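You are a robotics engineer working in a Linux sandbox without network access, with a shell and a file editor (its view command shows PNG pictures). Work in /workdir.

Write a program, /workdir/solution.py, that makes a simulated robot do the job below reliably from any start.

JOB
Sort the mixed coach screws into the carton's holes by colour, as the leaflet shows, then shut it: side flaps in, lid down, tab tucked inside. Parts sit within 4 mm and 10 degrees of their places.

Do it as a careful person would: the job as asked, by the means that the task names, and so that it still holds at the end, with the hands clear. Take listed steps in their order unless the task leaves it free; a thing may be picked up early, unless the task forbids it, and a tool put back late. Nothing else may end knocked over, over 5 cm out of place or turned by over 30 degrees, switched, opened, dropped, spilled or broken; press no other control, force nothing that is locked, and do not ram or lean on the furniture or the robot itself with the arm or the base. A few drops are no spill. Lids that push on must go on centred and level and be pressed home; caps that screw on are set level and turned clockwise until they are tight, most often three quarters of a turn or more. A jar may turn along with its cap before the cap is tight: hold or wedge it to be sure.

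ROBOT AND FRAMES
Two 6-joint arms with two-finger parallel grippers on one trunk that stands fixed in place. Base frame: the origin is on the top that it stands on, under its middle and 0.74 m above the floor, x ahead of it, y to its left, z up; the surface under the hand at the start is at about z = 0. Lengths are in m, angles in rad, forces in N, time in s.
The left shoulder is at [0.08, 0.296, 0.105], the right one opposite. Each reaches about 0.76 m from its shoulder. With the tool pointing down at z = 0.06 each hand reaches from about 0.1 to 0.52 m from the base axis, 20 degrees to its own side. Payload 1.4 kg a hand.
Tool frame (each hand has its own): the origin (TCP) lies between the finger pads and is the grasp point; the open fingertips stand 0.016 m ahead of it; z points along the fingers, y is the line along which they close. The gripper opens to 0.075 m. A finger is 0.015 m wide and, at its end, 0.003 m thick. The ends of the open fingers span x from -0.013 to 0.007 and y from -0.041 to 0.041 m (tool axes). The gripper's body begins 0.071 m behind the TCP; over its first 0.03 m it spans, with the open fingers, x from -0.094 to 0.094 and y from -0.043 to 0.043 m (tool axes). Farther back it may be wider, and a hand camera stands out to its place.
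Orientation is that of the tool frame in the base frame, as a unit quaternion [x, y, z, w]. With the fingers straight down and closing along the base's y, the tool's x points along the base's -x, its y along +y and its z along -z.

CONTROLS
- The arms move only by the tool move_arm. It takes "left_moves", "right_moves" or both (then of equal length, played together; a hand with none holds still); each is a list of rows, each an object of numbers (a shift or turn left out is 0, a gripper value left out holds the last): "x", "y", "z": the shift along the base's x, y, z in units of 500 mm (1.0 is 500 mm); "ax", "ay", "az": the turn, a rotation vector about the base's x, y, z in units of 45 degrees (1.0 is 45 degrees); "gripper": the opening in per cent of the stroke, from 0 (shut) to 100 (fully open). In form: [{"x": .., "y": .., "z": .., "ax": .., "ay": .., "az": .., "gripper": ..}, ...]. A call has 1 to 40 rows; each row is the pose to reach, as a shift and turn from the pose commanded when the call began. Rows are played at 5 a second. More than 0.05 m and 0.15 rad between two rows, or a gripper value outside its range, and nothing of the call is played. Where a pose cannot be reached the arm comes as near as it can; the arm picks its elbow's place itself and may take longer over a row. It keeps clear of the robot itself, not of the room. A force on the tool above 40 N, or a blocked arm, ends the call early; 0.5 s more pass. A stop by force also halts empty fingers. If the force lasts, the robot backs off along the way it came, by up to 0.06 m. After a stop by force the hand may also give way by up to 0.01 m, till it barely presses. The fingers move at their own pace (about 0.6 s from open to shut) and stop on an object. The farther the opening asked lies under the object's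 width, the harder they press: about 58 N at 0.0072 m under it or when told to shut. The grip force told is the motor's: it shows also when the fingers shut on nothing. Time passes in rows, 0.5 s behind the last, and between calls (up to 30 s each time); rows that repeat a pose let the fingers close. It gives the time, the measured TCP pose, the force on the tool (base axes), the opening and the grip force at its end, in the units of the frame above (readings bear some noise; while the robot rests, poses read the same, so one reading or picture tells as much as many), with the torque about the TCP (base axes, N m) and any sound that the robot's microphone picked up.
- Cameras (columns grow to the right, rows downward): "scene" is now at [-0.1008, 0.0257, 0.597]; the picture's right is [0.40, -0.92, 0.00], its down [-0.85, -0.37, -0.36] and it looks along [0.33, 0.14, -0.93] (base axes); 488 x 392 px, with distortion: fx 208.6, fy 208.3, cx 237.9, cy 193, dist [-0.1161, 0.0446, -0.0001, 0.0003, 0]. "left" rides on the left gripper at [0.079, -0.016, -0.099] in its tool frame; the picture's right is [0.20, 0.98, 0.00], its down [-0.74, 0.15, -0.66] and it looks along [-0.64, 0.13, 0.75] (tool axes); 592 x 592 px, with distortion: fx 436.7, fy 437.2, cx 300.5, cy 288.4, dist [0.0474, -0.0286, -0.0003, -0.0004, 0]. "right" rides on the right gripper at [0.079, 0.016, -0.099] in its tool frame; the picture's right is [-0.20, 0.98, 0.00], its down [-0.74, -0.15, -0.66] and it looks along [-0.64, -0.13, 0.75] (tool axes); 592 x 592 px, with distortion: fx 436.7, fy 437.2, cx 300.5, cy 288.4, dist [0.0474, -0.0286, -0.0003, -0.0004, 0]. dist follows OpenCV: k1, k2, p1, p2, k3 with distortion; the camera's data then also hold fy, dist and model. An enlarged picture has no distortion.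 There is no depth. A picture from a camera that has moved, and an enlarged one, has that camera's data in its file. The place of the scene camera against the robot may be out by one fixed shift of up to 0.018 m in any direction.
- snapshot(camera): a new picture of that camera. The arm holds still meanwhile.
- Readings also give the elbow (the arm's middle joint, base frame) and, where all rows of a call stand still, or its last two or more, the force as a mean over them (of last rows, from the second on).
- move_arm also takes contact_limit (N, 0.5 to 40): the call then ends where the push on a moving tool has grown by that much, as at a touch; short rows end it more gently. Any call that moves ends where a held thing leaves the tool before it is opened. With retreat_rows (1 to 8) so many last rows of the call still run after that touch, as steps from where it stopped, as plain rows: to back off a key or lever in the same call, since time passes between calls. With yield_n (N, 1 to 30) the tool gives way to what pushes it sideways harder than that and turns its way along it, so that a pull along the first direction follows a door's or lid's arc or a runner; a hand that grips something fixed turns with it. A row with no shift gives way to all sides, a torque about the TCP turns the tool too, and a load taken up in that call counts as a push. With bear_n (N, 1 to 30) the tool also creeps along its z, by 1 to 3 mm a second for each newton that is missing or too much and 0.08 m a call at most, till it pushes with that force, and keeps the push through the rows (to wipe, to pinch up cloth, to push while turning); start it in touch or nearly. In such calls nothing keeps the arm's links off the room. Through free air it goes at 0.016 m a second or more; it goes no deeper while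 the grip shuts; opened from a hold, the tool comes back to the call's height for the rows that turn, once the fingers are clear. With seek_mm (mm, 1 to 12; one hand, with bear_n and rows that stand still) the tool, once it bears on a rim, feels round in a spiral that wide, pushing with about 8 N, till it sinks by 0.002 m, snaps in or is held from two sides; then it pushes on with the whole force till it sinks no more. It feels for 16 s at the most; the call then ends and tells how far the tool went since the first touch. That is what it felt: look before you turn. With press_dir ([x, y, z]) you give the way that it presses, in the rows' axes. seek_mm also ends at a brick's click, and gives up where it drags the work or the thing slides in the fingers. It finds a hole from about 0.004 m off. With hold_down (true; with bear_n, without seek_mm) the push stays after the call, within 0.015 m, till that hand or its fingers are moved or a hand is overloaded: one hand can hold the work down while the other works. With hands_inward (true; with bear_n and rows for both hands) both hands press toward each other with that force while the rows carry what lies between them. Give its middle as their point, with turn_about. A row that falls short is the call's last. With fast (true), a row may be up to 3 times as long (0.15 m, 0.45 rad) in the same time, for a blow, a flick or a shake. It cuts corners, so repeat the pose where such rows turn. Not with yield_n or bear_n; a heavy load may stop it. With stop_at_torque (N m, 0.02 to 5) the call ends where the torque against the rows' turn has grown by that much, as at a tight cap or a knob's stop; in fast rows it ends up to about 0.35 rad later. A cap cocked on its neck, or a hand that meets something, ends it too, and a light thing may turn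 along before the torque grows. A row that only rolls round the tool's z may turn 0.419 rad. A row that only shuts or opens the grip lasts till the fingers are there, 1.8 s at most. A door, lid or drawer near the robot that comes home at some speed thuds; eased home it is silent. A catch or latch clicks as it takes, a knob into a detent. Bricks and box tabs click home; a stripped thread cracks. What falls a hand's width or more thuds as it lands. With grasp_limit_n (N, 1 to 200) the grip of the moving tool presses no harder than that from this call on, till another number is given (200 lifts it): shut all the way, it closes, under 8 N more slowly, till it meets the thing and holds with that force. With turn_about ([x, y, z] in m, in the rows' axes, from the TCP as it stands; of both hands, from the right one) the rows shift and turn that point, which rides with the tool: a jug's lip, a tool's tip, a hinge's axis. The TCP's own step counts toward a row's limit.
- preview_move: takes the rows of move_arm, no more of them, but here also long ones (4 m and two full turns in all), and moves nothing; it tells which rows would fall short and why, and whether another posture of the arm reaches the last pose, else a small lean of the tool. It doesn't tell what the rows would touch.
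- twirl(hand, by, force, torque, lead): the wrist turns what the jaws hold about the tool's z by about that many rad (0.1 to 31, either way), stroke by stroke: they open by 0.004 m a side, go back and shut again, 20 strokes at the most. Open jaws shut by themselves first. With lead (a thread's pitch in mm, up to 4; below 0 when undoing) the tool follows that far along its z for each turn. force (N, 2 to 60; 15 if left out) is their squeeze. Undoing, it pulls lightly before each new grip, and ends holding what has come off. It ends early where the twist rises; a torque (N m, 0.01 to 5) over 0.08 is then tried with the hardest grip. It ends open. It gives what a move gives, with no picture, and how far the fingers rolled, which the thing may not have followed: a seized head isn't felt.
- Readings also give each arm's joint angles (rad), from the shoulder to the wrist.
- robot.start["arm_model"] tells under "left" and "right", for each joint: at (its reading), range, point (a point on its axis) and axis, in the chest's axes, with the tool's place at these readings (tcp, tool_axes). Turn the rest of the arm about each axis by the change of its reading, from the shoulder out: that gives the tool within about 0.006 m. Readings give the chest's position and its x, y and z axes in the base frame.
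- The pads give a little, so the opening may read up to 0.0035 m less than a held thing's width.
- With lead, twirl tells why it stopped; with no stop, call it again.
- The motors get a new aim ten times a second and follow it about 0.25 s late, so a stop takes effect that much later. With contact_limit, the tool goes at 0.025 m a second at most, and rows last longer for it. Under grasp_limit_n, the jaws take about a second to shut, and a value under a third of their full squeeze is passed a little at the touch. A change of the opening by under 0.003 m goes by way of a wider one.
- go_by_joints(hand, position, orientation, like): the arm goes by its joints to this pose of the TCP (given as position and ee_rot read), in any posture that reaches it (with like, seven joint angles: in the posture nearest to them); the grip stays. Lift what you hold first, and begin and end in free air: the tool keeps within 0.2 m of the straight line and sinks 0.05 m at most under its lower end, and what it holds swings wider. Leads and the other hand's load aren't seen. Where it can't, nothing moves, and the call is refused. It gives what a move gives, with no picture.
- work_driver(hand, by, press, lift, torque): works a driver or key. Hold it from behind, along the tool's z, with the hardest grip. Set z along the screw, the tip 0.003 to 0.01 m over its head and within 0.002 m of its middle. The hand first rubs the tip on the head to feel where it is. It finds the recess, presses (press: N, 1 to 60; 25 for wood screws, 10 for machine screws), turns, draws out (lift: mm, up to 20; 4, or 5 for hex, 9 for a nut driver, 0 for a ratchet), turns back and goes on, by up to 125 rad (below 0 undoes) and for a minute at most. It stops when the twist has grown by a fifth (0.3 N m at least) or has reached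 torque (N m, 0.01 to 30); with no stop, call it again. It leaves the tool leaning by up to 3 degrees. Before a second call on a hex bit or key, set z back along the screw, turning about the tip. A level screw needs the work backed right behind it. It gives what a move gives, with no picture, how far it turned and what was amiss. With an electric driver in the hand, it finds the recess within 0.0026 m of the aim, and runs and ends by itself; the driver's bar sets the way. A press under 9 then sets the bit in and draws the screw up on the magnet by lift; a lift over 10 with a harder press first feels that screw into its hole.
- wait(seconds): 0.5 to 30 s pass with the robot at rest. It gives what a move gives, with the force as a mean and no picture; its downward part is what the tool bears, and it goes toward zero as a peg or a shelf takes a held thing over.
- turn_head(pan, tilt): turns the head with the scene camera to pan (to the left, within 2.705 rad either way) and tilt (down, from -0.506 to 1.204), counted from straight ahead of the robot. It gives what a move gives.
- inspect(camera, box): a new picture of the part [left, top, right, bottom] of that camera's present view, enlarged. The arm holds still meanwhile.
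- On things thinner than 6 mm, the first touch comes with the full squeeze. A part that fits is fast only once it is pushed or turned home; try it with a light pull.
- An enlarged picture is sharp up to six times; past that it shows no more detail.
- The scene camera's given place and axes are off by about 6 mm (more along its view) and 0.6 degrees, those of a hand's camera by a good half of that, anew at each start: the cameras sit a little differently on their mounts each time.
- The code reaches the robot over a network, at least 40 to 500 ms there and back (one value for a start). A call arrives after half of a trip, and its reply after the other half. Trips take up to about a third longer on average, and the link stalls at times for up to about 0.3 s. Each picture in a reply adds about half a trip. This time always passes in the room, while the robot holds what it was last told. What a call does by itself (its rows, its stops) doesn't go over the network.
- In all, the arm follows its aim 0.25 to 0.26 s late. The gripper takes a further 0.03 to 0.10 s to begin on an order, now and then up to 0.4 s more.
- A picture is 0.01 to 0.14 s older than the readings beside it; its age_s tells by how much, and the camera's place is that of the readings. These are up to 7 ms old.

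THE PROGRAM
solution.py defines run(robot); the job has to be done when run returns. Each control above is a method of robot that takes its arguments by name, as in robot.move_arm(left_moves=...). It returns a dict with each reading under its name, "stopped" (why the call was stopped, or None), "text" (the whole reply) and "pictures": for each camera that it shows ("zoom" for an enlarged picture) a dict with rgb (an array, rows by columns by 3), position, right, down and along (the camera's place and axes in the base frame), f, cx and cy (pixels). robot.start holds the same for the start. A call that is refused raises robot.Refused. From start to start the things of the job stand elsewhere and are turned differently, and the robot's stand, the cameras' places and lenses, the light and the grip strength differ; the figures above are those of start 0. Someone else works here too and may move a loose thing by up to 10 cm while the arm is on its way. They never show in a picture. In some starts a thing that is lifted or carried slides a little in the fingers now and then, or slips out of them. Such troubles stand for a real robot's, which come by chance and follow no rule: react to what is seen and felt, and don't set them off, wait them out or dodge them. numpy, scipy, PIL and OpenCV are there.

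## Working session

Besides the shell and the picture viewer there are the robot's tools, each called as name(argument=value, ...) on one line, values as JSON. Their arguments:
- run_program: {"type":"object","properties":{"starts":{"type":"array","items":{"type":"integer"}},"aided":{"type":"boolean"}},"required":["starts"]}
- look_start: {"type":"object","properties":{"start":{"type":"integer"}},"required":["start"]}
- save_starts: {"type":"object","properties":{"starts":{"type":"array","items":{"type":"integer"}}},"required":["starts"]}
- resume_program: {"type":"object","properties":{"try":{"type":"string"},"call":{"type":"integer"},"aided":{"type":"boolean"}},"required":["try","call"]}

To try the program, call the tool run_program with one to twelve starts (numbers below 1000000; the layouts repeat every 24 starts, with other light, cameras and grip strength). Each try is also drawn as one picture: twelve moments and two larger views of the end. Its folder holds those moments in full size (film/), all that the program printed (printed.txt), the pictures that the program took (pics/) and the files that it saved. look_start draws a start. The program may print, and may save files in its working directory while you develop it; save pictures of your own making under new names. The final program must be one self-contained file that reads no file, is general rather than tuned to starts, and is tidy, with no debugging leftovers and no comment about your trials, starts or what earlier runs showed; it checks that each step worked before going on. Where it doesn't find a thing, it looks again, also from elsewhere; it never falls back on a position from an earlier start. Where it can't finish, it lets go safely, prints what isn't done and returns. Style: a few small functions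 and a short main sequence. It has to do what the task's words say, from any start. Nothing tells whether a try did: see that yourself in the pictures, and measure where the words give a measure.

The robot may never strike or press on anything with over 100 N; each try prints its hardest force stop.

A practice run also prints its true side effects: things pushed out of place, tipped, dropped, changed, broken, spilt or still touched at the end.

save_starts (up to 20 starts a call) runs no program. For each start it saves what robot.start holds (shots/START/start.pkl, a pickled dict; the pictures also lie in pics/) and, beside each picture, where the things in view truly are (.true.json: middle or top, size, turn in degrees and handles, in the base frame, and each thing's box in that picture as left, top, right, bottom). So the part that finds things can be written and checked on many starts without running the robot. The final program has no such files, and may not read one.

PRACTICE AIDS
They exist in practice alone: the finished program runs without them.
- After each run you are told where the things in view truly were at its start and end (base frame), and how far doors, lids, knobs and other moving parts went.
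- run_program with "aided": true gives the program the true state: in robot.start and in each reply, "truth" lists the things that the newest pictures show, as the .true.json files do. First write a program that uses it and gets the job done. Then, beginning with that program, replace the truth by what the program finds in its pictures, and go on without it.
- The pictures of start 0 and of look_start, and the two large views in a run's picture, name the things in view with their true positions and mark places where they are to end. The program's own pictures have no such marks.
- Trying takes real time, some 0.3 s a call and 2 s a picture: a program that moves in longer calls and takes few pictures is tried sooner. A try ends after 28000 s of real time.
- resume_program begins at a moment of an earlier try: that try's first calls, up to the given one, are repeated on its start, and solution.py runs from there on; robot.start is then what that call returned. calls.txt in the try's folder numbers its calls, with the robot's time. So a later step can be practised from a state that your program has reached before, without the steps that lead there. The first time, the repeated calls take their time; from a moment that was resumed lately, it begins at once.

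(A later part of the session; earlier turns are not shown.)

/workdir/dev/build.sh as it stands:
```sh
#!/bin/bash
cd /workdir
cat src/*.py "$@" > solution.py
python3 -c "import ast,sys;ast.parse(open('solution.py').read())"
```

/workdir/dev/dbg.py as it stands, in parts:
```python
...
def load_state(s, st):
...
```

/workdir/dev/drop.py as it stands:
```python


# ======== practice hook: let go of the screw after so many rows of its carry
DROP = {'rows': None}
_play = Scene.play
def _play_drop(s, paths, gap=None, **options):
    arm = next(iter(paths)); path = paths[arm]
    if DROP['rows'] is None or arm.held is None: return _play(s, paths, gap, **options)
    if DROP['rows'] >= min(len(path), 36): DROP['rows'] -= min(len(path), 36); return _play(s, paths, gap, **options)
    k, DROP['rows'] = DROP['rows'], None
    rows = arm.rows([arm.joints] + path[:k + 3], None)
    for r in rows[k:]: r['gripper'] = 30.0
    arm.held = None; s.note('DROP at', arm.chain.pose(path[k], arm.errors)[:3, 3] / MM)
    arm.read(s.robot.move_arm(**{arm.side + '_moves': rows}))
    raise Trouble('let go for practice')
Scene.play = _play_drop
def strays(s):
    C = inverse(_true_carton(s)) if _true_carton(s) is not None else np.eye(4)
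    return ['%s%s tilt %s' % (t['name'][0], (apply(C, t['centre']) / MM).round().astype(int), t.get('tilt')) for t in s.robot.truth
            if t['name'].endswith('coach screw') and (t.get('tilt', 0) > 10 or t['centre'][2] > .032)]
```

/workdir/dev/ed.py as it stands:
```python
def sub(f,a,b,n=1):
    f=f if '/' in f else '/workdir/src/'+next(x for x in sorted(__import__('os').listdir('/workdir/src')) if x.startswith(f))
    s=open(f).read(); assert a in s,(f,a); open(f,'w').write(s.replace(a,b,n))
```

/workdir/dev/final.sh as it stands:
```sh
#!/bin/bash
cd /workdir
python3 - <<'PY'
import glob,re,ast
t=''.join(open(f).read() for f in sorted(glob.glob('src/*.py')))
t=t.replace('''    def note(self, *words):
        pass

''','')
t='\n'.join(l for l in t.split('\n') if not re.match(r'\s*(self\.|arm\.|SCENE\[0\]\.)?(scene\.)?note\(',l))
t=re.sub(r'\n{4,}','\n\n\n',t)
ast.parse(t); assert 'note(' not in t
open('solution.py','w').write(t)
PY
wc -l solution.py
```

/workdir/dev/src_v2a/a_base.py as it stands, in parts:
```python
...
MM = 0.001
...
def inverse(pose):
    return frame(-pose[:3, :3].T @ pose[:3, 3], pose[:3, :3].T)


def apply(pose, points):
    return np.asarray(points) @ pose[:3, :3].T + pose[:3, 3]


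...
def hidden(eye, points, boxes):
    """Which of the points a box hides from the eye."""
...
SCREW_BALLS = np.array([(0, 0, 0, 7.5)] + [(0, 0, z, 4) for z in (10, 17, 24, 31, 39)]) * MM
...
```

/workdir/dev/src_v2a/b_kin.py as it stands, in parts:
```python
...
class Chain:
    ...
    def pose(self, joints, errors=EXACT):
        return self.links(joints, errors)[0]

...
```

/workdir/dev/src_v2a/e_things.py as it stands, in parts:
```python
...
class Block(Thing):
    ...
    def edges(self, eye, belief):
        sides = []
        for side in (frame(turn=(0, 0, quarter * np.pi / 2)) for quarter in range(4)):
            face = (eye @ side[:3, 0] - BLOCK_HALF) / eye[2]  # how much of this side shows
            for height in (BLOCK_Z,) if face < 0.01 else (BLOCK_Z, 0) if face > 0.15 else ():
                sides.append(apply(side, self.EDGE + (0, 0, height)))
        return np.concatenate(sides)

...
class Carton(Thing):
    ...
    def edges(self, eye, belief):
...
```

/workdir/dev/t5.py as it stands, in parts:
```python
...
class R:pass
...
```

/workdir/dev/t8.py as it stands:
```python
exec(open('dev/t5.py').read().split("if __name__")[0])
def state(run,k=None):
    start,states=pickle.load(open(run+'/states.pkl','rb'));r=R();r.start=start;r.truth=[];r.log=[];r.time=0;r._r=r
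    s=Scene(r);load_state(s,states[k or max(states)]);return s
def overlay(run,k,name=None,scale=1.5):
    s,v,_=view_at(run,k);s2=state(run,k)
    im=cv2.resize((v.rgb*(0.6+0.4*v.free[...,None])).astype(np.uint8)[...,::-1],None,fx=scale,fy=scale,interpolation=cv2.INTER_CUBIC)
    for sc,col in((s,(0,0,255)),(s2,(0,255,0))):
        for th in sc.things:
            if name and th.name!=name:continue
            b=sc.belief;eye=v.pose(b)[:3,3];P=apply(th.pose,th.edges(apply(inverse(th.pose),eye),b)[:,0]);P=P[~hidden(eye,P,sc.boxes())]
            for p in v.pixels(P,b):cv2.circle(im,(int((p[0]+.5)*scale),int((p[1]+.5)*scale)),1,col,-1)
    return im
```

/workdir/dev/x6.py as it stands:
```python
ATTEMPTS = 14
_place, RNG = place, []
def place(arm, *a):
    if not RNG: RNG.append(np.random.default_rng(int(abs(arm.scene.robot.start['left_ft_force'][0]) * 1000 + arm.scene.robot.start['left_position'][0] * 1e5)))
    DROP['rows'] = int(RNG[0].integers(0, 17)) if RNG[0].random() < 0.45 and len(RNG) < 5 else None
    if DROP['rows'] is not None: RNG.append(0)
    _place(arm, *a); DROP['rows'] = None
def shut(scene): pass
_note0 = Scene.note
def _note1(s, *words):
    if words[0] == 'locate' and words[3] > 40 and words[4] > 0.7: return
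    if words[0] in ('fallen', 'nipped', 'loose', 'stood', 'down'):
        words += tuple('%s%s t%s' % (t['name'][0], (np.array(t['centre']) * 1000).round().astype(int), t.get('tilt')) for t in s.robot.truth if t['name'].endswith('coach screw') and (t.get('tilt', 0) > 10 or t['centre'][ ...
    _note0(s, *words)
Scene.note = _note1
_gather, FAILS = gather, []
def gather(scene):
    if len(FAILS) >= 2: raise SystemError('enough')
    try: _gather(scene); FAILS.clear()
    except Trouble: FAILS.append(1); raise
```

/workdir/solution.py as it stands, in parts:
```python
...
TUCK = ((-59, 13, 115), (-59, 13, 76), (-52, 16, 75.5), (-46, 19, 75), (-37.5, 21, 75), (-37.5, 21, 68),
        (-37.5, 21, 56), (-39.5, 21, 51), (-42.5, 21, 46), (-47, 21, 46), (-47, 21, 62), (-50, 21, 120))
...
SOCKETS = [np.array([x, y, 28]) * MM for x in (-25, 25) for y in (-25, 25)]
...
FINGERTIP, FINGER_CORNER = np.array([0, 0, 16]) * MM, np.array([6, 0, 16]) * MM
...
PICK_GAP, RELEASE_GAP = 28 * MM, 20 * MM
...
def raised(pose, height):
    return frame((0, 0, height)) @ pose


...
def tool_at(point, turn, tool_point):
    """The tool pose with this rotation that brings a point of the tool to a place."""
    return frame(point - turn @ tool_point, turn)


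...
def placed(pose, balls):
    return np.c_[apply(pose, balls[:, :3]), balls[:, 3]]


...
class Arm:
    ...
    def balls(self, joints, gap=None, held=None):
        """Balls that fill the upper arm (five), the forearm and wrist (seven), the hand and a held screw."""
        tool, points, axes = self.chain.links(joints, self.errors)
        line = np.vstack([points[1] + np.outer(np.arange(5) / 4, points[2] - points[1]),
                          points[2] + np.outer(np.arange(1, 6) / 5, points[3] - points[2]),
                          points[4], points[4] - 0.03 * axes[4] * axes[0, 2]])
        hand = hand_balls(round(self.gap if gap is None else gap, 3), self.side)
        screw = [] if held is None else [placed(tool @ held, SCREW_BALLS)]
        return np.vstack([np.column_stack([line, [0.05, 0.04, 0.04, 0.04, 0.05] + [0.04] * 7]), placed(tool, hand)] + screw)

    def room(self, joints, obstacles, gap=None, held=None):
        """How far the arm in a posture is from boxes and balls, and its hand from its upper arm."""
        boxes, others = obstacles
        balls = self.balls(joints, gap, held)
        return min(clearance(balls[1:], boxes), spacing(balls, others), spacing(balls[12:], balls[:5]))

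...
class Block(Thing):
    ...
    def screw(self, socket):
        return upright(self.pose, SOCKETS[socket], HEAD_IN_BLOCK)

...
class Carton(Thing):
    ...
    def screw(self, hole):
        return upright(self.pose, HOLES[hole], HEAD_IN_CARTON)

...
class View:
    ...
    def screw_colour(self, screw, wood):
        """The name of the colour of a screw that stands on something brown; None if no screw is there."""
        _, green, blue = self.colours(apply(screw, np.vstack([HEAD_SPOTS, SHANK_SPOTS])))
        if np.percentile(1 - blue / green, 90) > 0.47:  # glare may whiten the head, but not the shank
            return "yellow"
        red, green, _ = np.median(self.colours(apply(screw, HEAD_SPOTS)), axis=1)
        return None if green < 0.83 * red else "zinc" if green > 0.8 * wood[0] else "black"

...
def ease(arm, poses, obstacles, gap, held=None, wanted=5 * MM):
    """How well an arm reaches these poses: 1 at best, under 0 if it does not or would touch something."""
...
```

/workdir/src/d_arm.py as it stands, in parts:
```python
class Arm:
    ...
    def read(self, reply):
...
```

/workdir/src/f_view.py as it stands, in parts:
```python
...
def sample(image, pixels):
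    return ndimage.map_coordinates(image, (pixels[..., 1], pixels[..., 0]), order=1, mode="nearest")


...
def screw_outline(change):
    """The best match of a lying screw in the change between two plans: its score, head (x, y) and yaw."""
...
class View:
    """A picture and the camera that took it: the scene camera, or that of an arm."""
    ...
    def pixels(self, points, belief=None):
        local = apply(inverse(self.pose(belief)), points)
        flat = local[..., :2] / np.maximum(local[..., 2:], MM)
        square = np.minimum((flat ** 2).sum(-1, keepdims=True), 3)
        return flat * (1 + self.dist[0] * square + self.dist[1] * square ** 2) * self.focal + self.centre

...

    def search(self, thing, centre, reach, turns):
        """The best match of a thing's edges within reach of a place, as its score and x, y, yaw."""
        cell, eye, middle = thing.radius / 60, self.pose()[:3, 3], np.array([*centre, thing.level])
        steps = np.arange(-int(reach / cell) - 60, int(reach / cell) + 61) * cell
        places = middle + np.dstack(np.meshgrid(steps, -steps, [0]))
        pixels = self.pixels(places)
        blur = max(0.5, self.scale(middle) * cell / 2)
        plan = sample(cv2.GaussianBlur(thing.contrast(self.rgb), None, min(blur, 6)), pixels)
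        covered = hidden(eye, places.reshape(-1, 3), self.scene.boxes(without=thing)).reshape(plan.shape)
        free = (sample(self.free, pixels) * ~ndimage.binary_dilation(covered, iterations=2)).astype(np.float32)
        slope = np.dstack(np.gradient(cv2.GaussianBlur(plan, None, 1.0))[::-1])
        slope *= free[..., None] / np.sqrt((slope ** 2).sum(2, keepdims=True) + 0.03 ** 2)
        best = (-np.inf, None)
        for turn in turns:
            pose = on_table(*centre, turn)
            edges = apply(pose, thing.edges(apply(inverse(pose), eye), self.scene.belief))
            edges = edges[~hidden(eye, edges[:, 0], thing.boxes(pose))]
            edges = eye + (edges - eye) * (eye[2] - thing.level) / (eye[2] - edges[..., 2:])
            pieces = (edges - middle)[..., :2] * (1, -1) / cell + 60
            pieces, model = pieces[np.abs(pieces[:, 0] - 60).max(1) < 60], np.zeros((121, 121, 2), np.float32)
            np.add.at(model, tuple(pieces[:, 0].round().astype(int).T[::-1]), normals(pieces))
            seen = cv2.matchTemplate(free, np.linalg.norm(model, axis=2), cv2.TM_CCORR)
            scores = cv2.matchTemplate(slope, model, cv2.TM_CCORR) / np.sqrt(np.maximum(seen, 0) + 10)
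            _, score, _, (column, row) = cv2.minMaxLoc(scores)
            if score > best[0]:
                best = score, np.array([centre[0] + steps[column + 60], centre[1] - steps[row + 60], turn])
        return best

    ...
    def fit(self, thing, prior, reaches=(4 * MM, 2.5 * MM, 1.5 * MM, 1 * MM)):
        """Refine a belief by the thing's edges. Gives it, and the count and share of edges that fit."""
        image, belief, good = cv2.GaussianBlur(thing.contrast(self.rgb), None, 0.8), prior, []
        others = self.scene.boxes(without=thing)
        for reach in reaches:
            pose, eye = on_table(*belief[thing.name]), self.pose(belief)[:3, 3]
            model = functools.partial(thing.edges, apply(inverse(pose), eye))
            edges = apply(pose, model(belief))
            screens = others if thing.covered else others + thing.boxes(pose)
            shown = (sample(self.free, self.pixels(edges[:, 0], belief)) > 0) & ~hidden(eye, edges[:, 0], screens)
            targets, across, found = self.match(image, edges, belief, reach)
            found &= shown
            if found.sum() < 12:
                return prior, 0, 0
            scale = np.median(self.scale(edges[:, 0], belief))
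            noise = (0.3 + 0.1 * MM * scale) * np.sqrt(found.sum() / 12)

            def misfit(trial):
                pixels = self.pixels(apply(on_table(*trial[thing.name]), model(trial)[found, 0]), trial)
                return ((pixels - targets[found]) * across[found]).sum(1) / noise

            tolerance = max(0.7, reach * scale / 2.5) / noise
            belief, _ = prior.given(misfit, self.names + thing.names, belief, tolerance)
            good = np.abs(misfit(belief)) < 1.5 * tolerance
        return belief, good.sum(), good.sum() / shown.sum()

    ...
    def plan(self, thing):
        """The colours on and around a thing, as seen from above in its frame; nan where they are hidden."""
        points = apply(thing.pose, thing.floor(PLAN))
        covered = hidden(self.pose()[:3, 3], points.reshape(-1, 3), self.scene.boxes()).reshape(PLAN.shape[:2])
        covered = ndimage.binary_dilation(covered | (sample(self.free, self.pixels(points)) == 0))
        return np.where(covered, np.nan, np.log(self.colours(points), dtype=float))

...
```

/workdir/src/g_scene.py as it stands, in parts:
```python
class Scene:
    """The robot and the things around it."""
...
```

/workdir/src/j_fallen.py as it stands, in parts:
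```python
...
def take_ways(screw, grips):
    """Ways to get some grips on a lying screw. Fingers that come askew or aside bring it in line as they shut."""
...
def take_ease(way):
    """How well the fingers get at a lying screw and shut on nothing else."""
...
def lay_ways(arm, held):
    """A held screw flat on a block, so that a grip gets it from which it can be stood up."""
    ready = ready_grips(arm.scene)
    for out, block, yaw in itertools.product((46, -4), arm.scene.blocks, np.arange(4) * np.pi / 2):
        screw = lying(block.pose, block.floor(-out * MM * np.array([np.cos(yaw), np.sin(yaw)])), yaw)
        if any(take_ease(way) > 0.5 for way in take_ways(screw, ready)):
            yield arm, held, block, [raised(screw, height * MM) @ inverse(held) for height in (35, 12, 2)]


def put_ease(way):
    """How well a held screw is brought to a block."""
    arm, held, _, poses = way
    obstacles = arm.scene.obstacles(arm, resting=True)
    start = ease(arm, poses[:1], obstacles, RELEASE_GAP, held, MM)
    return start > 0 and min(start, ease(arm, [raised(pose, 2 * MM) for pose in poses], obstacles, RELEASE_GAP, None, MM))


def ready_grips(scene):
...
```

View /tmp/a.png

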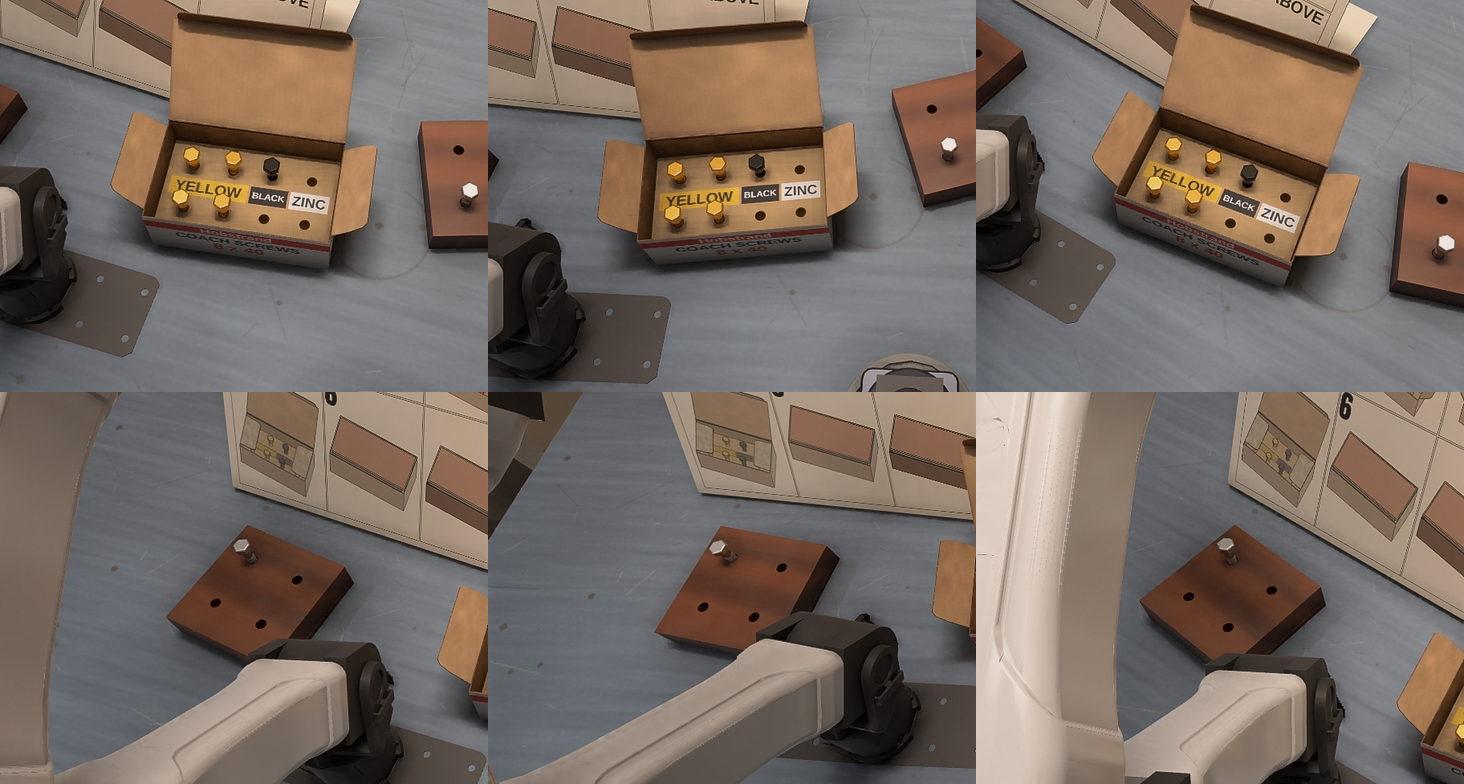

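```bash
cd /workdir && dev/build.sh dev/dbg.py dev/drop.py dev/x6.py
```

```text
(no output)
```

run_program(starts=[77,78,86,89], aided=true)

```text
start 77: the program ran to its end; ended at 445 s after 164 calls; force stops 0; side effects: none; picture: runs/051_start77/film.png
truly, at the start (base frame, m): coach screw carton middle [0.215, 0.052, 0.028], turned -90.0 degrees; yellow coach screw middle [0.186, 0.249, 0.029], turned -104.0 degrees; yellow coach screw middle [0.246, -0.164, 0.029], turned -63.0 degrees; yellow coach screw middle [0.267, -0.096, 0.029], turned -63.0 degrees; black coach screw middle [0.175, 0.2, 0.029], turned -104.0 degrees; black coach screw middle [0.29, -0.141, 0.029], turned -63.0 degrees; zinc coach screw middle [0.235, 0.237, 0.029], turned -104.0 degrees; zinc coach screw middle [0.223, -0.12, 0.029], turned -63.0 degrees; leaflet middle [0.435, 0.271, 0.133], turned -94.0 degrees; screw block middle [0.205, 0.219, 0.014], turned -104.0 degrees; left coach screw carton flap middle [0.216, 0.138, 0.069], turned to 132.0 degrees (shut 0.0, open 200.0); screw block middle [0.257, -0.13, 0.014], turned -63.0 degrees; coach screw carton tab middle [0.311, 0.051, 0.132], turned to 36.0 degrees (shut 5.0, open 100.0); coach screw carton lid middle [0.287, 0.051, 0.092], turned to 128.0 degrees (shut 0.0, open 200.0); right coach screw carton flap middle [0.214, -0.036, 0.068], turned to 138.0 degrees (shut 0.0, open 200.0)
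truly, at the end (base frame, m): coach screw carton middle [0.217, 0.05, 0.028], turned -91.0 degrees; yellow coach screw middle [0.199, 0.102, 0.027], turned -91.0 degrees; yellow coach screw middle [0.239, 0.101, 0.027], turned -150.0 degrees; yellow coach screw middle [0.237, 0.067, 0.027], turned -32.0 degrees; yellow coach screw middle [0.254, -0.055, 0.005], turned -71.0 degrees; black coach screw middle [0.174, 0.2, 0.029], turned -104.0 degrees; black coach screw middle [0.29, -0.141, 0.029], turned -62.0 degrees; zinc coach screw middle [0.235, 0.237, 0.029], turned -104.0 degrees; zinc coach screw middle [0.222, -0.12, 0.029], turned -62.0 degrees; coach screw carton tab middle [0.314, 0.048, 0.132], turned to 36.0 degrees (shut 5.0, open 100.0); leaflet middle [0.452, 0.272, 0.133], turned -90.0 degrees; left coach screw carton flap middle [0.219, 0.136, 0.069], turned to 132.0 degrees (shut 0.0, open 200.0); coach screw carton lid middle [0.289, 0.049, 0.091], turned to 128.2 degrees (shut 0.0, open 200.0); screw block middle [0.205, 0.219, 0.014], turned -104.0 degrees; screw block middle [0.256, -0.13, 0.014], turned -62.0 degrees; right coach screw carton flap middle [0.215, -0.037, 0.068], turned to 138.0 degrees (shut 0.0, open 200.0)
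truly, parts that move: left coach screw carton flap turns from 0 (shut) to 200 (open) degrees: 132 at the start, 132 to 132 on the way, 132 at the end; coach screw carton tab turns from 5 (shut) to 100 (open) degrees: 36 at the start, 36 to 36 on the way, 36 at the end; coach screw carton lid turns from 0 (shut) to 200 (open) degrees: 128 at the start, 128 to 128.2 on the way, 128.2 at the end; right coach screw carton flap turns from 0 (shut) to 200 (open) degrees: 138 at the start, 138 to 138 on the way, 138 at the end
Looking things over again: let go for practice.
Looking things over again: the fingers did not get the fallen screw.
Looking things over again: the fingers did not get the fallen screw.
 line 1578, in run
    try: _run(rec)
         ~~~~^^^^^
  File "solution.py", line 1495, in run
    gather(scene)
    ~~~~~~^^^^^^^
  File "solution.py", line 1620, in gather
    if len(FAILS) >= 2: raise SystemError('enough')
                        ^^^^^^^^^^^^^^^^^^^^^^^^^^^
SystemError: enough

start 78: the program ran to its end; ended at 158 s after 69 calls; force stops 0; side effects: none; picture: runs/051_start78/film.png
truly, at the start (base frame, m): coach screw carton middle [0.205, 0.175, 0.028], turned -119.0 degrees; yellow coach screw middle [0.245, 0.343, 0.029], turned -120.0 degrees; yellow coach screw middle [0.117, -0.045, 0.029], turned -112.0 degrees; yellow coach screw middle [0.182, -0.017, 0.029], turned -112.0 degrees; black coach screw middle [0.163, -0.064, 0.029], turned -112.0 degrees; zinc coach screw middle [0.27, 0.386, 0.029], turned -120.0 degrees; zinc coach screw middle [0.135, 0.001, 0.029], turned -112.0 degrees; left coach screw carton flap middle [0.246, 0.251, 0.069], turned to 132.0 degrees (shut 0.0, open 200.0); screw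 block middle [0.236, 0.377, 0.014], turned -120.0 degrees; coach screw carton lid middle [0.268, 0.14, 0.092], turned to 128.0 degrees (shut 0.0, open 200.0); coach screw carton tab middle [0.289, 0.129, 0.132], turned to 36.0 degrees (shut 5.0, open 100.0); leaflet middle [0.431, 0.458, 0.133], turned -90.0 degrees; right coach screw carton flap middle [0.162, 0.099, 0.068], turned to 138.0 degrees (shut 0.0, open 200.0); screw block middle [0.149, -0.031, 0.014], turned -112.0 degrees
truly, at the end (base frame, m): coach screw carton middle [0.205, 0.175, 0.028], turned -119.0 degrees; yellow coach screw middle [0.227, 0.411, 0.029], turned -120.0 degrees; yellow coach screw middle [0.261, 0.298, 0.022], turned -112.0 degrees; yellow coach screw middle [0.117, -0.045, 0.029], turned -112.0 degrees; yellow coach screw middle [0.182, -0.017, 0.029], turned -112.0 degrees; black coach screw middle [0.202, 0.368, 0.029], turned -120.0 degrees; zinc coach screw middle [0.27, 0.386, 0.029], turned -120.0 degrees; zinc coach screw middle [0.135, 0.001, 0.029], turned -112.0 degrees; coach screw carton tab middle [0.289, 0.129, 0.132], turned to 36.0 degrees (shut 5.0, open 100.0); coach screw carton lid middle [0.268, 0.14, 0.092], turned to 128.0 degrees (shut 0.0, open 200.0); left coach screw carton flap middle [0.246, 0.251, 0.069], turned to 132.0 degrees (shut 0.0, open 200.0); leaflet middle [0.431, 0.458, 0.133], turned -90.0 degrees; right coach screw carton flap middle [0.162, 0.099, 0.068], turned to 138.0 degrees (shut 0.0, open 200.0); screw block middle [0.236, 0.377, 0.014], turned -120.0 degrees
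truly, parts that move: left coach screw carton flap turns from 0 (shut) to 200 (open) degrees: 132 at the start, 132 to 132 on the way, 132 at the end; coach screw carton lid turns from 0 (shut) to 200 (open) degrees: 128 at the start, 128 to 128 on the way, 128 at the end; coach screw carton tab turns from 5 (shut) to 100 (open) degrees: 36 at the start, 36 to 36 on the way, 36 at the end; right coach screw carton flap turns from 0 (shut) to 200 (open) degrees: 138 at the start, 138 to 138 on the way, 138 at the end
Looking things over again: let go for practice.
Looking things over again: not every screw is to be seen.
Looking things over again: not every screw is to be seen.
 line 1578, in run
    try: _run(rec)
         ~~~~^^^^^
  File "solution.py", line 1495, in run
    gather(scene)
    ~~~~~~^^^^^^^
  File "solution.py", line 1620, in gather
    if len(FAILS) >= 2: raise SystemError('enough')
                        ^^^^^^^^^^^^^^^^^^^^^^^^^^^
SystemError: enough

start 86: the program ran to its end; ended at 1312 s after 540 calls; force stops 0; side effects: none; picture: runs/051_start86/film.png
truly, at the start (base frame, m): coach screw carton middle [0.124, 0.098, 0.028], turned -73.0 degrees; yellow coach screw middle [0.231, 0.326, 0.029], turned -114.0 degrees; yellow coach screw middle [0.256, 0.26, 0.029], turned -114.0 degrees; yellow coach screw middle [0.121, -0.112, 0.029], turned -94.0 degrees; yellow coach screw middle [0.175, -0.065, 0.029], turned -94.0 degrees; black coach screw middle [0.21, 0.28, 0.029], turned -114.0 degrees; black coach screw middle [0.171, -0.115, 0.029], turned -94.0 degrees; zinc coach screw middle [0.276, 0.305, 0.029], turned -114.0 degrees; zinc coach screw middle [0.125, -0.062, 0.029], turned -94.0 degrees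; screw block middle [0.243, 0.293, 0.014], turned -114.0 degrees; leaflet middle [0.451, 0.341, 0.133], turned -90.0 degrees; coach screw carton tab middle [0.216, 0.126, 0.132], turned to 36.0 degrees (shut 5.0, open 100.0); coach screw carton lid middle [0.192, 0.119, 0.092], turned to 128.0 degrees (shut 0.0, open 200.0); left coach screw carton flap middle [0.098, 0.18, 0.069], turned to 132.0 degrees (shut 0.0, open 200.0); right coach screw carton flap middle [0.149, 0.014, 0.068], turned to 138.0 degrees (shut 0.0, open 200.0); screw block middle [0.148, -0.089, 0.014], turned -94.0 degrees
truly, at the end (base frame, m): coach screw carton middle [0.125, 0.099, 0.028], turned -73.0 degrees; yellow coach screw middle [0.092, 0.141, 0.027], turned -134.0 degrees; yellow coach screw middle [0.13, 0.154, 0.027], turned -88.0 degrees; yellow coach screw middle [0.14, 0.121, 0.027], turned -12.0 degrees; yellow coach screw middle [0.101, 0.108, 0.027], turned 47.0 degrees; black coach screw middle [0.111, 0.077, 0.027], turned 107.0 degrees; black coach screw middle [0.15, 0.088, 0.027], turned -62.0 degrees; zinc coach screw middle [0.133, 0.118, 0.033], turned -156.0 degrees; zinc coach screw middle [0.125, -0.062, 0.029], turned -94.0 degrees; coach screw carton tab middle [0.218, 0.127, 0.132], turned to 36.0 degrees (shut 5.0, open 100.0); leaflet middle [0.451, 0.341, 0.133], turned -90.0 degrees; coach screw carton lid middle [0.194, 0.12, 0.091], turned to 128.6 degrees (shut 0.0, open 200.0); screw block middle [0.243, 0.293, 0.014], turned -114.0 degrees; left coach screw carton flap middle [0.1, 0.181, 0.069], turned to 132.1 degrees (shut 0.0, open 200.0); right coach screw carton flap middle [0.151, 0.015, 0.068], turned to 138.1 degrees (shut 0.0, open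 200.0)
truly, parts that move: coach screw carton tab turns from 5 (shut) to 100 (open) degrees: 36 at the start, 36 to 36 on the way, 36 at the end; coach screw carton lid turns from 0 (shut) to 200 (open) degrees: 128 at the start, 128 to 128.6 on the way, 128.6 at the end; left coach screw carton flap turns from 0 (shut) to 200 (open) degrees: 132 at the start, 132 to 132.1 on the way, 132.1 at the end; right coach screw carton flap turns from 0 (shut) to 200 (open) degrees: 138 at the start, 138 to 138.1 on the way, 138.1 at the end
Looking things over again: let go for practice.
Looking things over again: no hand gets at the fallen screw.
Looking things over again: let go for practice.
Looking things over again: let go for practice.
Looking things over again: the right arm finds no free way.
Looking things over again: a move ended early: out of reach.
Looking things over again: let go for practice.
Looking things over again: the fingers did not get the fallen screw.
Looking things over again: no hand gets at the fallen screw.
 line 1578, in run
    try: _run(rec)
         ~~~~^^^^^
  File "solution.py", line 1495, in run
    gather(scene)
    ~~~~~~^^^^^^^
  File "solution.py", line 1620, in gather
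    if len(FAILS) >= 2: raise SystemError('enough')
                        ^^^^^^^^^^^^^^^^^^^^^^^^^^^
SystemError: enough

start 89: the program ran to its end; ended at 404 s after 182 calls; force stops 0; side effects: none; picture: runs/051_start89/film.png
truly, at the start (base frame, m): coach screw carton middle [0.146, 0.102, 0.028], turned -102.0 degrees; yellow coach screw middle [0.199, 0.351, 0.029], turned -91.0 degrees; yellow coach screw middle [0.13, -0.137, 0.029], turned -121.0 degrees; yellow coach screw middle [0.199, -0.12, 0.029], turned -121.0 degrees; black coach screw middle [0.173, -0.163, 0.029], turned -121.0 degrees; zinc coach screw middle [0.2, 0.401, 0.029], turned -91.0 degrees; zinc coach screw middle [0.156, -0.094, 0.029], turned -121.0 degrees; screw block middle [0.174, 0.377, 0.014], turned -91.0 degrees; leaflet middle [0.371, 0.344, 0.133], turned -84.0 degrees; left coach screw carton flap middle [0.163, 0.186, 0.069], turned to 132.0 degrees (shut 0.0, open 200.0); screw block middle [0.165, -0.129, 0.014], turned -121.0 degrees; coach screw carton lid middle [0.216, 0.087, 0.092], turned to 128.0 degrees (shut 0.0, open 200.0); coach screw carton tab middle [0.24, 0.082, 0.132], turned to 36.0 degrees (shut 5.0, open 100.0); right coach screw carton flap middle [0.128, 0.017, 0.068], turned to 138.0 degrees (shut 0.0, open 200.0)
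truly, at the end (base frame, m): coach screw carton middle [0.147, 0.1, 0.028], turned -102.0 degrees; yellow coach screw middle [0.138, 0.154, 0.027], turned -102.0 degrees; yellow coach screw middle [0.177, 0.146, 0.027], turned -162.0 degrees; yellow coach screw middle [0.131, 0.121, 0.027], turned -162.0 degrees; yellow coach screw middle [0.17, 0.113, 0.027], turned -42.0 degrees; black coach screw middle [0.148, 0.352, 0.029], turned -91.0 degrees; black coach screw middle [0.172, 0.346, 0.033], turned -91.0 degrees; zinc coach screw middle [0.199, 0.401, 0.029], turned -91.0 degrees; zinc coach screw middle [0.156, -0.095, 0.029], turned -121.0 degrees; coach screw carton tab middle [0.242, 0.08, 0.131], turned to 36.0 degrees (shut 5.0, open 100.0); leaflet middle [0.371, 0.344, 0.133], turned -84.0 degrees; coach screw carton lid middle [0.218, 0.085, 0.091], turned to 129.0 degrees (shut 0.0, open 200.0); left coach screw carton flap middle [0.165, 0.185, 0.069], turned to 132.0 degrees (shut 0.0, open 200.0); screw block middle [0.174, 0.376, 0.014], turned -91.0 degrees; right coach screw carton flap middle [0.128, 0.012, 0.063], turned to 155.9 degrees (shut 0.0, open 200.0); screw block middle [0.164, -0.129, 0.014], turned -121.0 degrees
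truly, parts that move: left coach screw carton flap turns from 0 (shut) to 200 (open) degrees: 132 at the start, 132 to 132 on the way, 132 at the end; coach screw carton lid turns from 0 (shut) to 200 (open) degrees: 128 at the start, 128 to 129 on the way, 129 at the end; coach screw carton tab turns from 5 (shut) to 100 (open) degrees: 36 at the start, 36 to 36 on the way, 36 at the end; right coach screw carton flap turns from 0 (shut) to 200 (open) degrees: 138 at the start, 138 to 155.9 on the way, 155.9 at the end
Looking things over again: let go for practice.
Looking things over again: not every screw is to be seen.
Looking things over again: not every screw is to be seen.
 line 1578, in run
    try: _run(rec)
         ~~~~^^^^^
  File "solution.py", line 1495, in run
    gather(scene)
    ~~~~~~^^^^^^^
  File "solution.py", line 1620, in gather
    if len(FAILS) >= 2: raise SystemError('enough')
                        ^^^^^^^^^^^^^^^^^^^^^^^^^^^
SystemError: enough
```

```bash
cd /workdir && cp dev/final_v1.py solution.py; for s in 77 89 78; do echo == $s; sed -n '/DROP/,$p' runs/051_start$s/notes.txt | grep -v -e locate -e 'over hole' -e probe -e seated -e tips -e colours -e filled -e '^ ' | cut -c1-120 | head -19; done; echo == 86; tail -32 runs/051_start86/notes.txt | grep -v -e locate -e colours -e '^ '| cut -c1-120 | tail -14
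```

```text
== 77
#102 t217 DROP at [256.72 -46.16 147.81]
#103 t220 TROUBLE let go for practice
#113 t225 fallen 1.61 carton [-148.   111.     5.5] y[254 -55   5] t86
#116 t225 take left [-69.6 29.7] 0.266 [ 0.  0. 12.]
#127 t321 down [-1.9  1.   1.7] [ 4.56 -0.27  6.5 ] y[254 -55   5] t86
#128 t322 nipped 0 [ 3.59  0.   17.02] y[254 -55   5] t86
#129 t324 TROUBLE the fingers did not get the fallen screw
#140 t333 fallen 1.46 first block [-149.   109.     5.5] y[254 -55   5] t86
#143 t333 take left [103 -20.3] -0.0261 [ 0.  0. 12.]
#153 t403 down [-2.6  1.1  1.8] [-2.77 -0.67  4.34] y[254 -55   5] t86
#154 t405 nipped 0.0002 [-0.22  0.   16.71] y[254 -55   5] t86
#155 t406 TROUBLE the fingers did not get the fallen screw
Traceback (most recent call last):
SystemError: enough
real 600 s cpu 186
== 89
#123 t222 DROP at [159.01  13.7  147.33]
#124 t227 TROUBLE let go for practice
#134 t232 fallen 1.54 carton [81.  70.   5.5] b[216   0   5] t86
#137 t232 take left [-21.3 -10] 0 [23.64  0.   16.17]
#144 t291 down [0.3 0.2 2.2] [ 1.5   0.51 -0.28] b[216   0   5] t86
#145 t292 nipped 0.0067 [25.12  0.   14.43] b[216   1   5] t86
#146 t295 put second block 3 [89.7 -10] [ 0.01  1.   -0.07]
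#153 t320 loose 0.0072 [170.14 353.45  43.84] 85.9 b[170 345  43] t85
#154 t321 stood 0.0072 [-0.1  1.8  0.7] b[172 346  34] t85
#160 t329 fallen 1.03 carton [99.  -9.   5.5] b[172 346  33] t86
#163 t329 TROUBLE not every screw is to be seen
#172 t343 fallen 1.03 carton [99.  -9.   5.5] b[172 346  33] t86
#175 t343 TROUBLE not every screw is to be seen
Traceback (most recent call last):
SystemError: enough
real 609 s cpu 180
== 78
#36 t63 DROP at [238.16 288.76 151.16]
#37 t65 TROUBLE let go for practice
#47 t69 fallen 0.591 first block [26.  69.   5.5] y[261 298  22] t21
#50 t69 TROUBLE not every screw is to be seen
#59 t103 fallen 0.613 first block [26.  69.   5.5] y[261 298  22] t21
#62 t103 TROUBLE not every screw is to be seen
Traceback (most recent call last):
SystemError: enough
real 294 s cpu 109
== 86
#488 t1105 plan zinc left 15 second block 1 7 -0.741 y[-51 -19  27] t5 y-1 y[-52  21  27] t5 y-16 y[-18  20  27] t0 y0 y
#498 t1120 gripped 0.012 [-2.05  0.    6.2 ]
#499 t1123 DROP at [121.83 116.94 124.52]
#500 t1129 TROUBLE let go for practice
#511 t1136 fallen 1.45 carton [-34.    2.   33.5] z[127 113  33] t86
#511 t1136 take left [-40.9 -3.95] 0.266 [23.64  0.   16.17]
#520 t1214 down [-0.1 -0.8  5.7] [ 0.12 -1.03  5.9 ] z[127 114  33] t86
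#521 t1215 nipped 0 [21.23  0.   20.82] z[128 115  33] t85
#522 t1216 TROUBLE the fingers did not get the fallen screw
#533 t1224 fallen 1.41 carton [-37.    7.   33.5] z[133 118  33] t86
#533 t1224 TROUBLE no hand gets at the fallen screw
Traceback (most recent call last):
SystemError: enough
real 2007 s cpu 665
```

```bash
cd /workdir && cat > dev/t25.py <<'E'
# picture of reference / after / change plans: t25.py run:call:index ...
exec(open('dev/t8.py').read().split("def state")[0]);Scene.note=lambda *a:None
from PIL import Image
rows=[]
for a in sys.argv[1:]:
    run,k,i=a.split(':');k,i=int(k),int(i)
    run=glob.glob('runs/'+run+'*')[0];_,log=pickle.load(open(run+'/log.pkl','rb'));start,states=pickle.load(open(run+'/states.pkl','rb'))
    r=R();r.start=start;r.truth=[];r.log=[];r.time=0;r._r=r;s=Scene(r)
    def plan(k):
        load_state(s,states[k-3+i]);return View(s,log[k-3+i][2]['pictures']['zoom']).plan((s.carton,*s.blocks)[i])
    k0=int([l for l in open(run+'/notes.txt') if ' fallen ' in l][0].split()[0][1:])+5
    b,n=plan(k0),plan(k);c=n-b;c-=np.nanmedian(c,axis=(1,2),keepdims=True);print(screw_outline(n-b))
    rows.append(np.hstack([np.nan_to_num(np.moveaxis(x,0,2),nan=0)[::-1].clip(0,255) for x in (np.exp(b)-10,np.exp(n)-10,128+200*c)]))
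    del log,states
Image.fromarray(np.vstack(rows).astype(np.uint8)).save('/tmp/a.png')
E
python3 dev/t25.py 051_start77:113:0 051_start77:140:1 051_start89:160:2
```

```text
(1.612273372849263, array([-0.15,  0.11]), np.float64(0.0))
(1.4587684990151755, array([-0.15,  0.11]), np.float64(0.08726646259971647))
(0.48597631069443326, array([0.05, 0.  ]), np.float64(3.3161255787892263))
```

View /tmp/a.png

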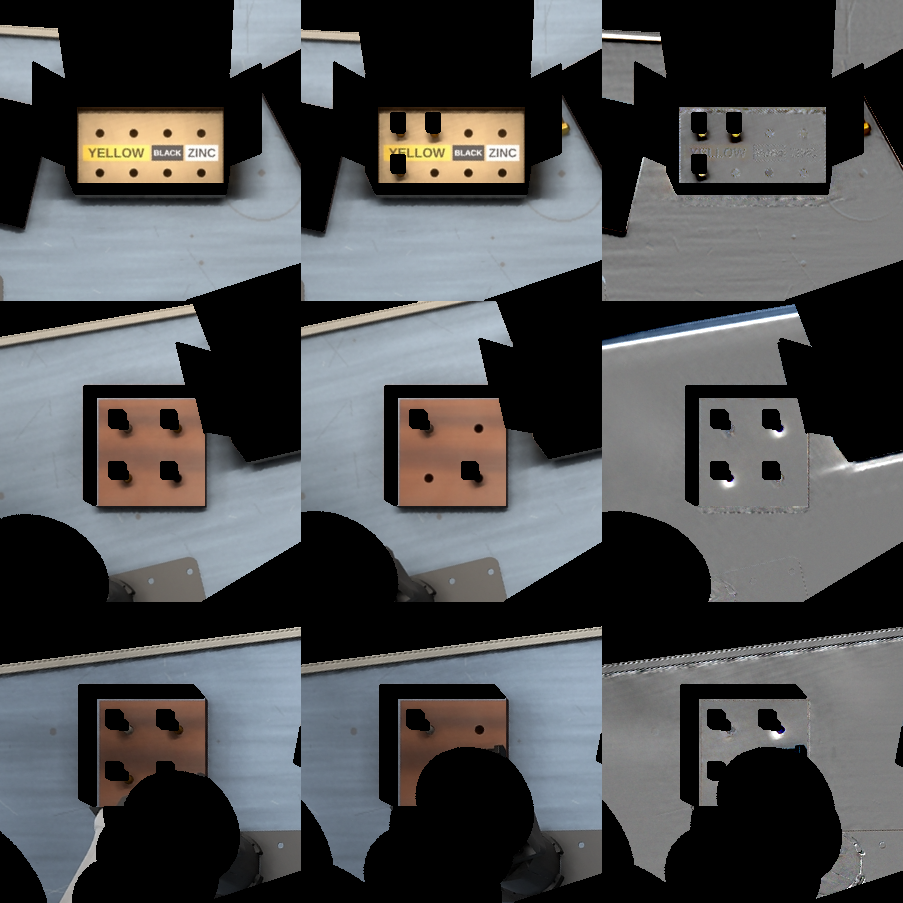

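```bash
cd /workdir && python3 - <<'E'
exec(open('/workdir/dev/ed.py').read())
sub('f','''        covered = ndimage.binary_dilation(covered | (sample(self.free, self.pixels(points)) == 0))
''','''        covered |= apply(inverse(self.scene.leaflet.pose), points)[..., 1] > -20 * MM
        covered = ndimage.binary_dilation(covered | ~self.shows(points))
''')
sub('f','''    def search(self, thing, centre''','''    def shows(self, points):
        """Which of the points lie in the picture and not behind an arm."""
        return sample(self.free, self.pixels(points)) > 0

    def search(self, thing, centre''')
sub('f','''            shown = (sample(self.free, self.pixels(edges[:, 0], belief)) > 0) & ~hidden(eye, edges[:, 0], screens)''','''            shown = (sample(self.free, self.pixels(edges[:, 0], belief)) > 0) & ~hidden(eye, edges[:, 0], screens)''')
sub('j','''    """A held screw flat on a block, so that a grip gets it from which it can be stood up."""''','''    """A held screw flat on a block, in sight, so that a grip gets it from which it can be stood up."""''')
sub('j','''        if any(take_ease(way) > 0.5 for way in take_ways(screw, ready)):
''','''        in_sight = arm.scene.overview.shows(apply(screw, SCREW_BALLS[:, :3])).all()
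        if in_sight and any(take_ease(way) > 0.5 for way in take_ways(screw, ready)):
''')
E
python3 dev/t25.py 051_start77:113:0 051_start77:140:1; grep -n "class Leaflet" -A12 src/e_things.py | head -14; timeout 500 python3 dev/t23.py 051_start77 051_start86 050_start86 048_start80
```

```text
(0.6239614122757857, array([-0.13, -0.08]), np.float64(3.141592653589793))
(1.1575540516552196, array([ 0.1 , -0.01]), np.float64(0.17453292519943295))
141:class Leaflet(Thing):
142-    """The leaflet on its stand; its frame lies in the middle of its lower edge."""
143-
144-    radius, level, tile, turns = 350 * MM, 0, 0.16, np.arange(-120, -58, 3) * DEG
145-    SHEET = frame(turn=(63 * DEG, 0, 0))
146-    EDGE = apply(SHEET, trace([(-210, 100, 0), (-210, 0, 0), (210, 0, 0), (210, 100, 0)], 6))
147-
148-    def edges(self, eye, belief):
149-        return self.EDGE
150-
151-    def boxes(self, pose):
152-        return [box(pose @ self.SHEET, (-209, 1, -40), (209, 297, -1))]
051_start77 1.12->1.13- 1.16->1.16-
051_start86 1.39+>1.39+ 1.39+>1.39+ 1.91+>1.91+ 1.49+>1.79+ 1.78+>1.78+ 0.21>0.71 0.17>0.46 1.63+>1.63+ 1.98+>1.98+ 1.55+>1.54+ 0.95>0.96 1.45+>1.45+ 1.41+>1.41+
```

```bash
cd /workdir && python3 - <<'E'
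exec(open('/workdir/dev/ed.py').read())
sub('f','''        covered |= apply(inverse(self.scene.leaflet.pose), points)[..., 1] > -20 * MM
''','''        along, behind, _ = np.moveaxis(apply(inverse(self.scene.leaflet.pose), points), 2, 0) / MM
        covered |= (np.abs(along) < 230) & (behind > -20)  # the leaflet's edge could pass for a screw
''')
sub('f','''    def shows(self, points):
        """Which of the points lie in the picture and not behind an arm."""
        return sample(self.free, self.pixels(points)) > 0
''','''    def shows(self, points, belief=None):
        """Which of the points lie in the picture and not behind an arm."""
        return sample(self.free, self.pixels(points, belief)) > 0
''')
sub('f','''shown = (sample(self.free, self.pixels(edges[:, 0], belief)) > 0) & ~hidden''','''shown = self.shows(edges[:, 0], belief) & ~hidden''')
E
dev/final.sh && awk 'length>120{print FILENAME": "FNR": "length}' solution.py; python3 -m pyflakes solution.py 2>&1 | head; python3 - <<'E'
import re,ast
t=open('/workdir/solution.py').read()
names=set(re.findall(r'def (\w+)',t))|set(n.id for x in ast.parse(t).body if isinstance(x,ast.Assign) for tg in x.targets for n in ast.walk(tg) if isinstance(n,ast.Name))
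print([n for n in names if len(re.findall(r'\b'+n+r'\b',t))<2])
E
awk 'length>120' solution.py
```

```text
1478 solution.py
solution.py: 361: 124
solution.py: 380: 121
solution.py: 392: 121
solution.py: 943: 122
solution.py: 1249: 130
solution.py: 1362: 122
python3.13: No module named pyflakes
['run', '__getitem__']
        return np.vstack([np.column_stack([line, [0.05, 0.04, 0.04, 0.04, 0.05] + [0.04] * 7]), placed(tool, hand)] + screw)
        ends = [(self.chain.pose(joints)[:3, 3], room(joints) - 0.3 * abs(room(joints)) - MM) for joints in (start, end)]
            if min(map(self.chain.margin, stops)) >= min(0.05, self.chain.margin(start), self.chain.margin(end)) and all(
            block.screws = {socket: name for socket in range(4) if (name := view.screw_colour(block.screw(socket), wood))}
        yield arm, 74.5 * MM, [tool_at(apply(place, np.array([way * x, (front + rear) / 2 + shift, z]) * MM), turn, FINGER_CORNER)
    return start > 0 and min(start, ease(arm, [raised(pose, 2 * MM) for pose in poses], obstacles, RELEASE_GAP, None, MM))
```

```bash
cd /workdir && python3 - <<'E'
exec(open('/workdir/dev/ed.py').read())
sub('d','''        screw = [] if held is None else [placed(tool @ held, SCREW_BALLS)]
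        return np.vstack([np.column_stack([line, [0.05, 0.04, 0.04, 0.04, 0.05] + [0.04] * 7]), placed(tool, hand)] + screw)''',
'''        screw = [] if held is None else [placed(tool @ held, SCREW_BALLS)]
        return np.vstack([np.c_[line, [0.05, 0.04, 0.04, 0.04, 0.05] + [0.04] * 7], placed(tool, hand), *screw])''')
sub('d','''        ends = [(self.chain.pose(joints)[:3, 3], room(joints) - 0.3 * abs(room(joints)) - MM) for joints in (start, end)]
''','''        ends = [(self.chain.pose(joints)[:3, 3], room(joints) - 0.3 * abs(room(joints)) - MM)
                for joints in (start, end)]
        margin = min(0.05, self.chain.margin(start), self.chain.margin(end))
''')
sub('d','''            if min(map(self.chain.margin, stops)) >= min(0.05, self.chain.margin(start), self.chain.margin(end)) and all(
''','''            if min(map(self.chain.margin, stops)) >= margin and all(
''')
sub('g','''            block.screws = {socket: name for socket in range(4) if (name := view.screw_colour(block.screw(socket), wood))}
''','''            colours = [view.screw_colour(block.screw(socket), wood) for socket in range(len(SOCKETS))]
            block.screws = {socket: colour for socket, colour in enumerate(colours) if colour}
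''')
sub('i','''        yield arm, 74.5 * MM, [tool_at(apply(place, np.array([way * x, (front + rear) / 2 + shift, z]) * MM), turn, FINGER_CORNER)
                             for front, rear, z in TUCK]
''','''        points = np.array([(way * x, (front + rear) / 2 + shift, z) for front, rear, z in TUCK]) * MM
        yield arm, 74.5 * MM, [tool_at(point, turn, FINGER_CORNER) for point in apply(place, points)]
''')
sub('j','''    start = ease(arm, poses[:1], obstacles, RELEASE_GAP, held, MM)
    return start > 0 and min(start, ease(arm, [raised(pose, 2 * MM) for pose in poses], obstacles, RELEASE_GAP, None, MM))
''','''    start = ease(arm, poses[:1], obstacles, RELEASE_GAP, held, MM)
    lifted = [raised(pose, 2 * MM) for pose in poses]
    return start > 0 and min(start, ease(arm, lifted, obstacles, RELEASE_GAP, None, MM))
''')
E
dev/final.sh && awk 'length>120' solution.py; cat src/b_kin.py | head -64; cp solution.py dev/final_v2.py; diff <(sed -n '/^def run/,$p' dev/final_v1.py) <(sed -n '/^def run/,$p' solution.py)
```

```text
1482 solution.py


# ---------------------------------------------------------------- arms

class Chain:
    """The kinematics of one arm: from joint readings, given their errors, to true poses and back."""

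    JOINTS = [0, 1, 3, 4, 5, 6]
    # Errors: offsets and play of the joints, sag of shoulder and wrist, shift and tilt of the foot.
    EXPECTED = np.r_[np.zeros(12), 0.012, 0.015, np.zeros(5)]
    SPREAD = np.r_[[0.022] * 6, [0.0013] * 6, 0.008, 0.005, 0.006, 0.004, 0.003, 0.008, 0.012]
    EXACT = np.zeros(19)

    def __init__(self, start, side):
        model, chest = start["arm_model"][side], np.array(start["chest position"])
        self.zero = np.array(model["at"])[self.JOINTS]
        self.low, self.high = np.array(model["range"])[self.JOINTS].T
        self.points = np.array(model["point"])[self.JOINTS] + chest
        axes = np.array(model["axis"])[self.JOINTS]
        self.axes = axes / np.linalg.norm(axes, axis=1, keepdims=True)
        turn = Rotation.from_matrix(np.array(model["tool_axes"]).T).as_matrix()
        self.tool = frame(np.array(model["tcp"]) + chest, turn)

    def links(self, joints, errors=EXACT):
        """The tool's pose, and each joint's point and axis."""
        sag = (0, errors[12] * np.sin(joints[1]), 0, errors[13] * np.sin(sum(joints[1:4])), 0, 0)
        angles = joints - self.zero + errors[:6] + errors[6:12] + sag
        turn, shift, points, axes = cv2.Rodrigues(np.append(errors[17:19], 0))[0], errors[14:17], [], []
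        for point, axis, angle in zip(self.points, self.axes, angles):
            points.append(turn @ point + shift)
            axes.append(turn @ axis)
            turn = turn @ cv2.Rodrigues(axis * angle)[0]
            shift = points[-1] - turn @ point
        return frame(shift, turn) @ self.tool, np.array(points), np.array(axes)

    def pose(self, joints, errors=EXACT):
        return self.links(joints, errors)[0]

    def solve(self, goal, joints=None, errors=EXACT):
        """Joint readings for a tool pose, regardless of the joints' ranges; None if there are none."""
        if joints is None:
            wrist = apply(goal, (-0.044, 0, -0.17)) - self.points[0]
            joints = np.array([np.arctan2(wrist[1], wrist[0]) * self.axes[0, 2], 0.1, 1.8, 1, 1.57, 0])
        weight = np.array([1, 1, 1, 0.2, 0.2, 0.2])
        for _ in range(20):
            pose, points, axes = self.links(joints, errors)
            error = difference(pose, goal) * weight
            if np.abs(error).max() < 3e-5:
                return joints
            jacobian = np.hstack([np.cross(axes, pose[:3, 3] - points), axes]) * weight
            step = np.linalg.solve(jacobian @ jacobian.T + 1e-5 * np.eye(6), jacobian @ error)
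            joints = joints + step * min(1, 0.6 / np.abs(step).max())
        return None

    def margin(self, joints):
        """How far (rad) the joints are from their ends, and the arm from a singular posture."""
        if joints is None:
            return -1
        _, points, axes = self.links(joints)
        wrist_out = (points[4] - points[0])[:2] @ (axes[1, 1], -axes[1, 0])
        return min((joints - self.low).min(), (self.high - joints).min(), joints[2] / 2 - 0.25, 4 * wrist_out - 0.12)
2c2
<     scene = Scene(robot)
---
>     scene, lookouts = Scene(robot), itertools.cycle(LOOKOUTS)
9c9,12
<             scene.survey(*LOOKOUTS[attempt % len(LOOKOUTS)])
---
>             scene.survey(*next(lookouts))
>             empty_hands(scene)
>             gather(scene)
>             lookouts = itertools.cycle(LOOKOUTS)
```

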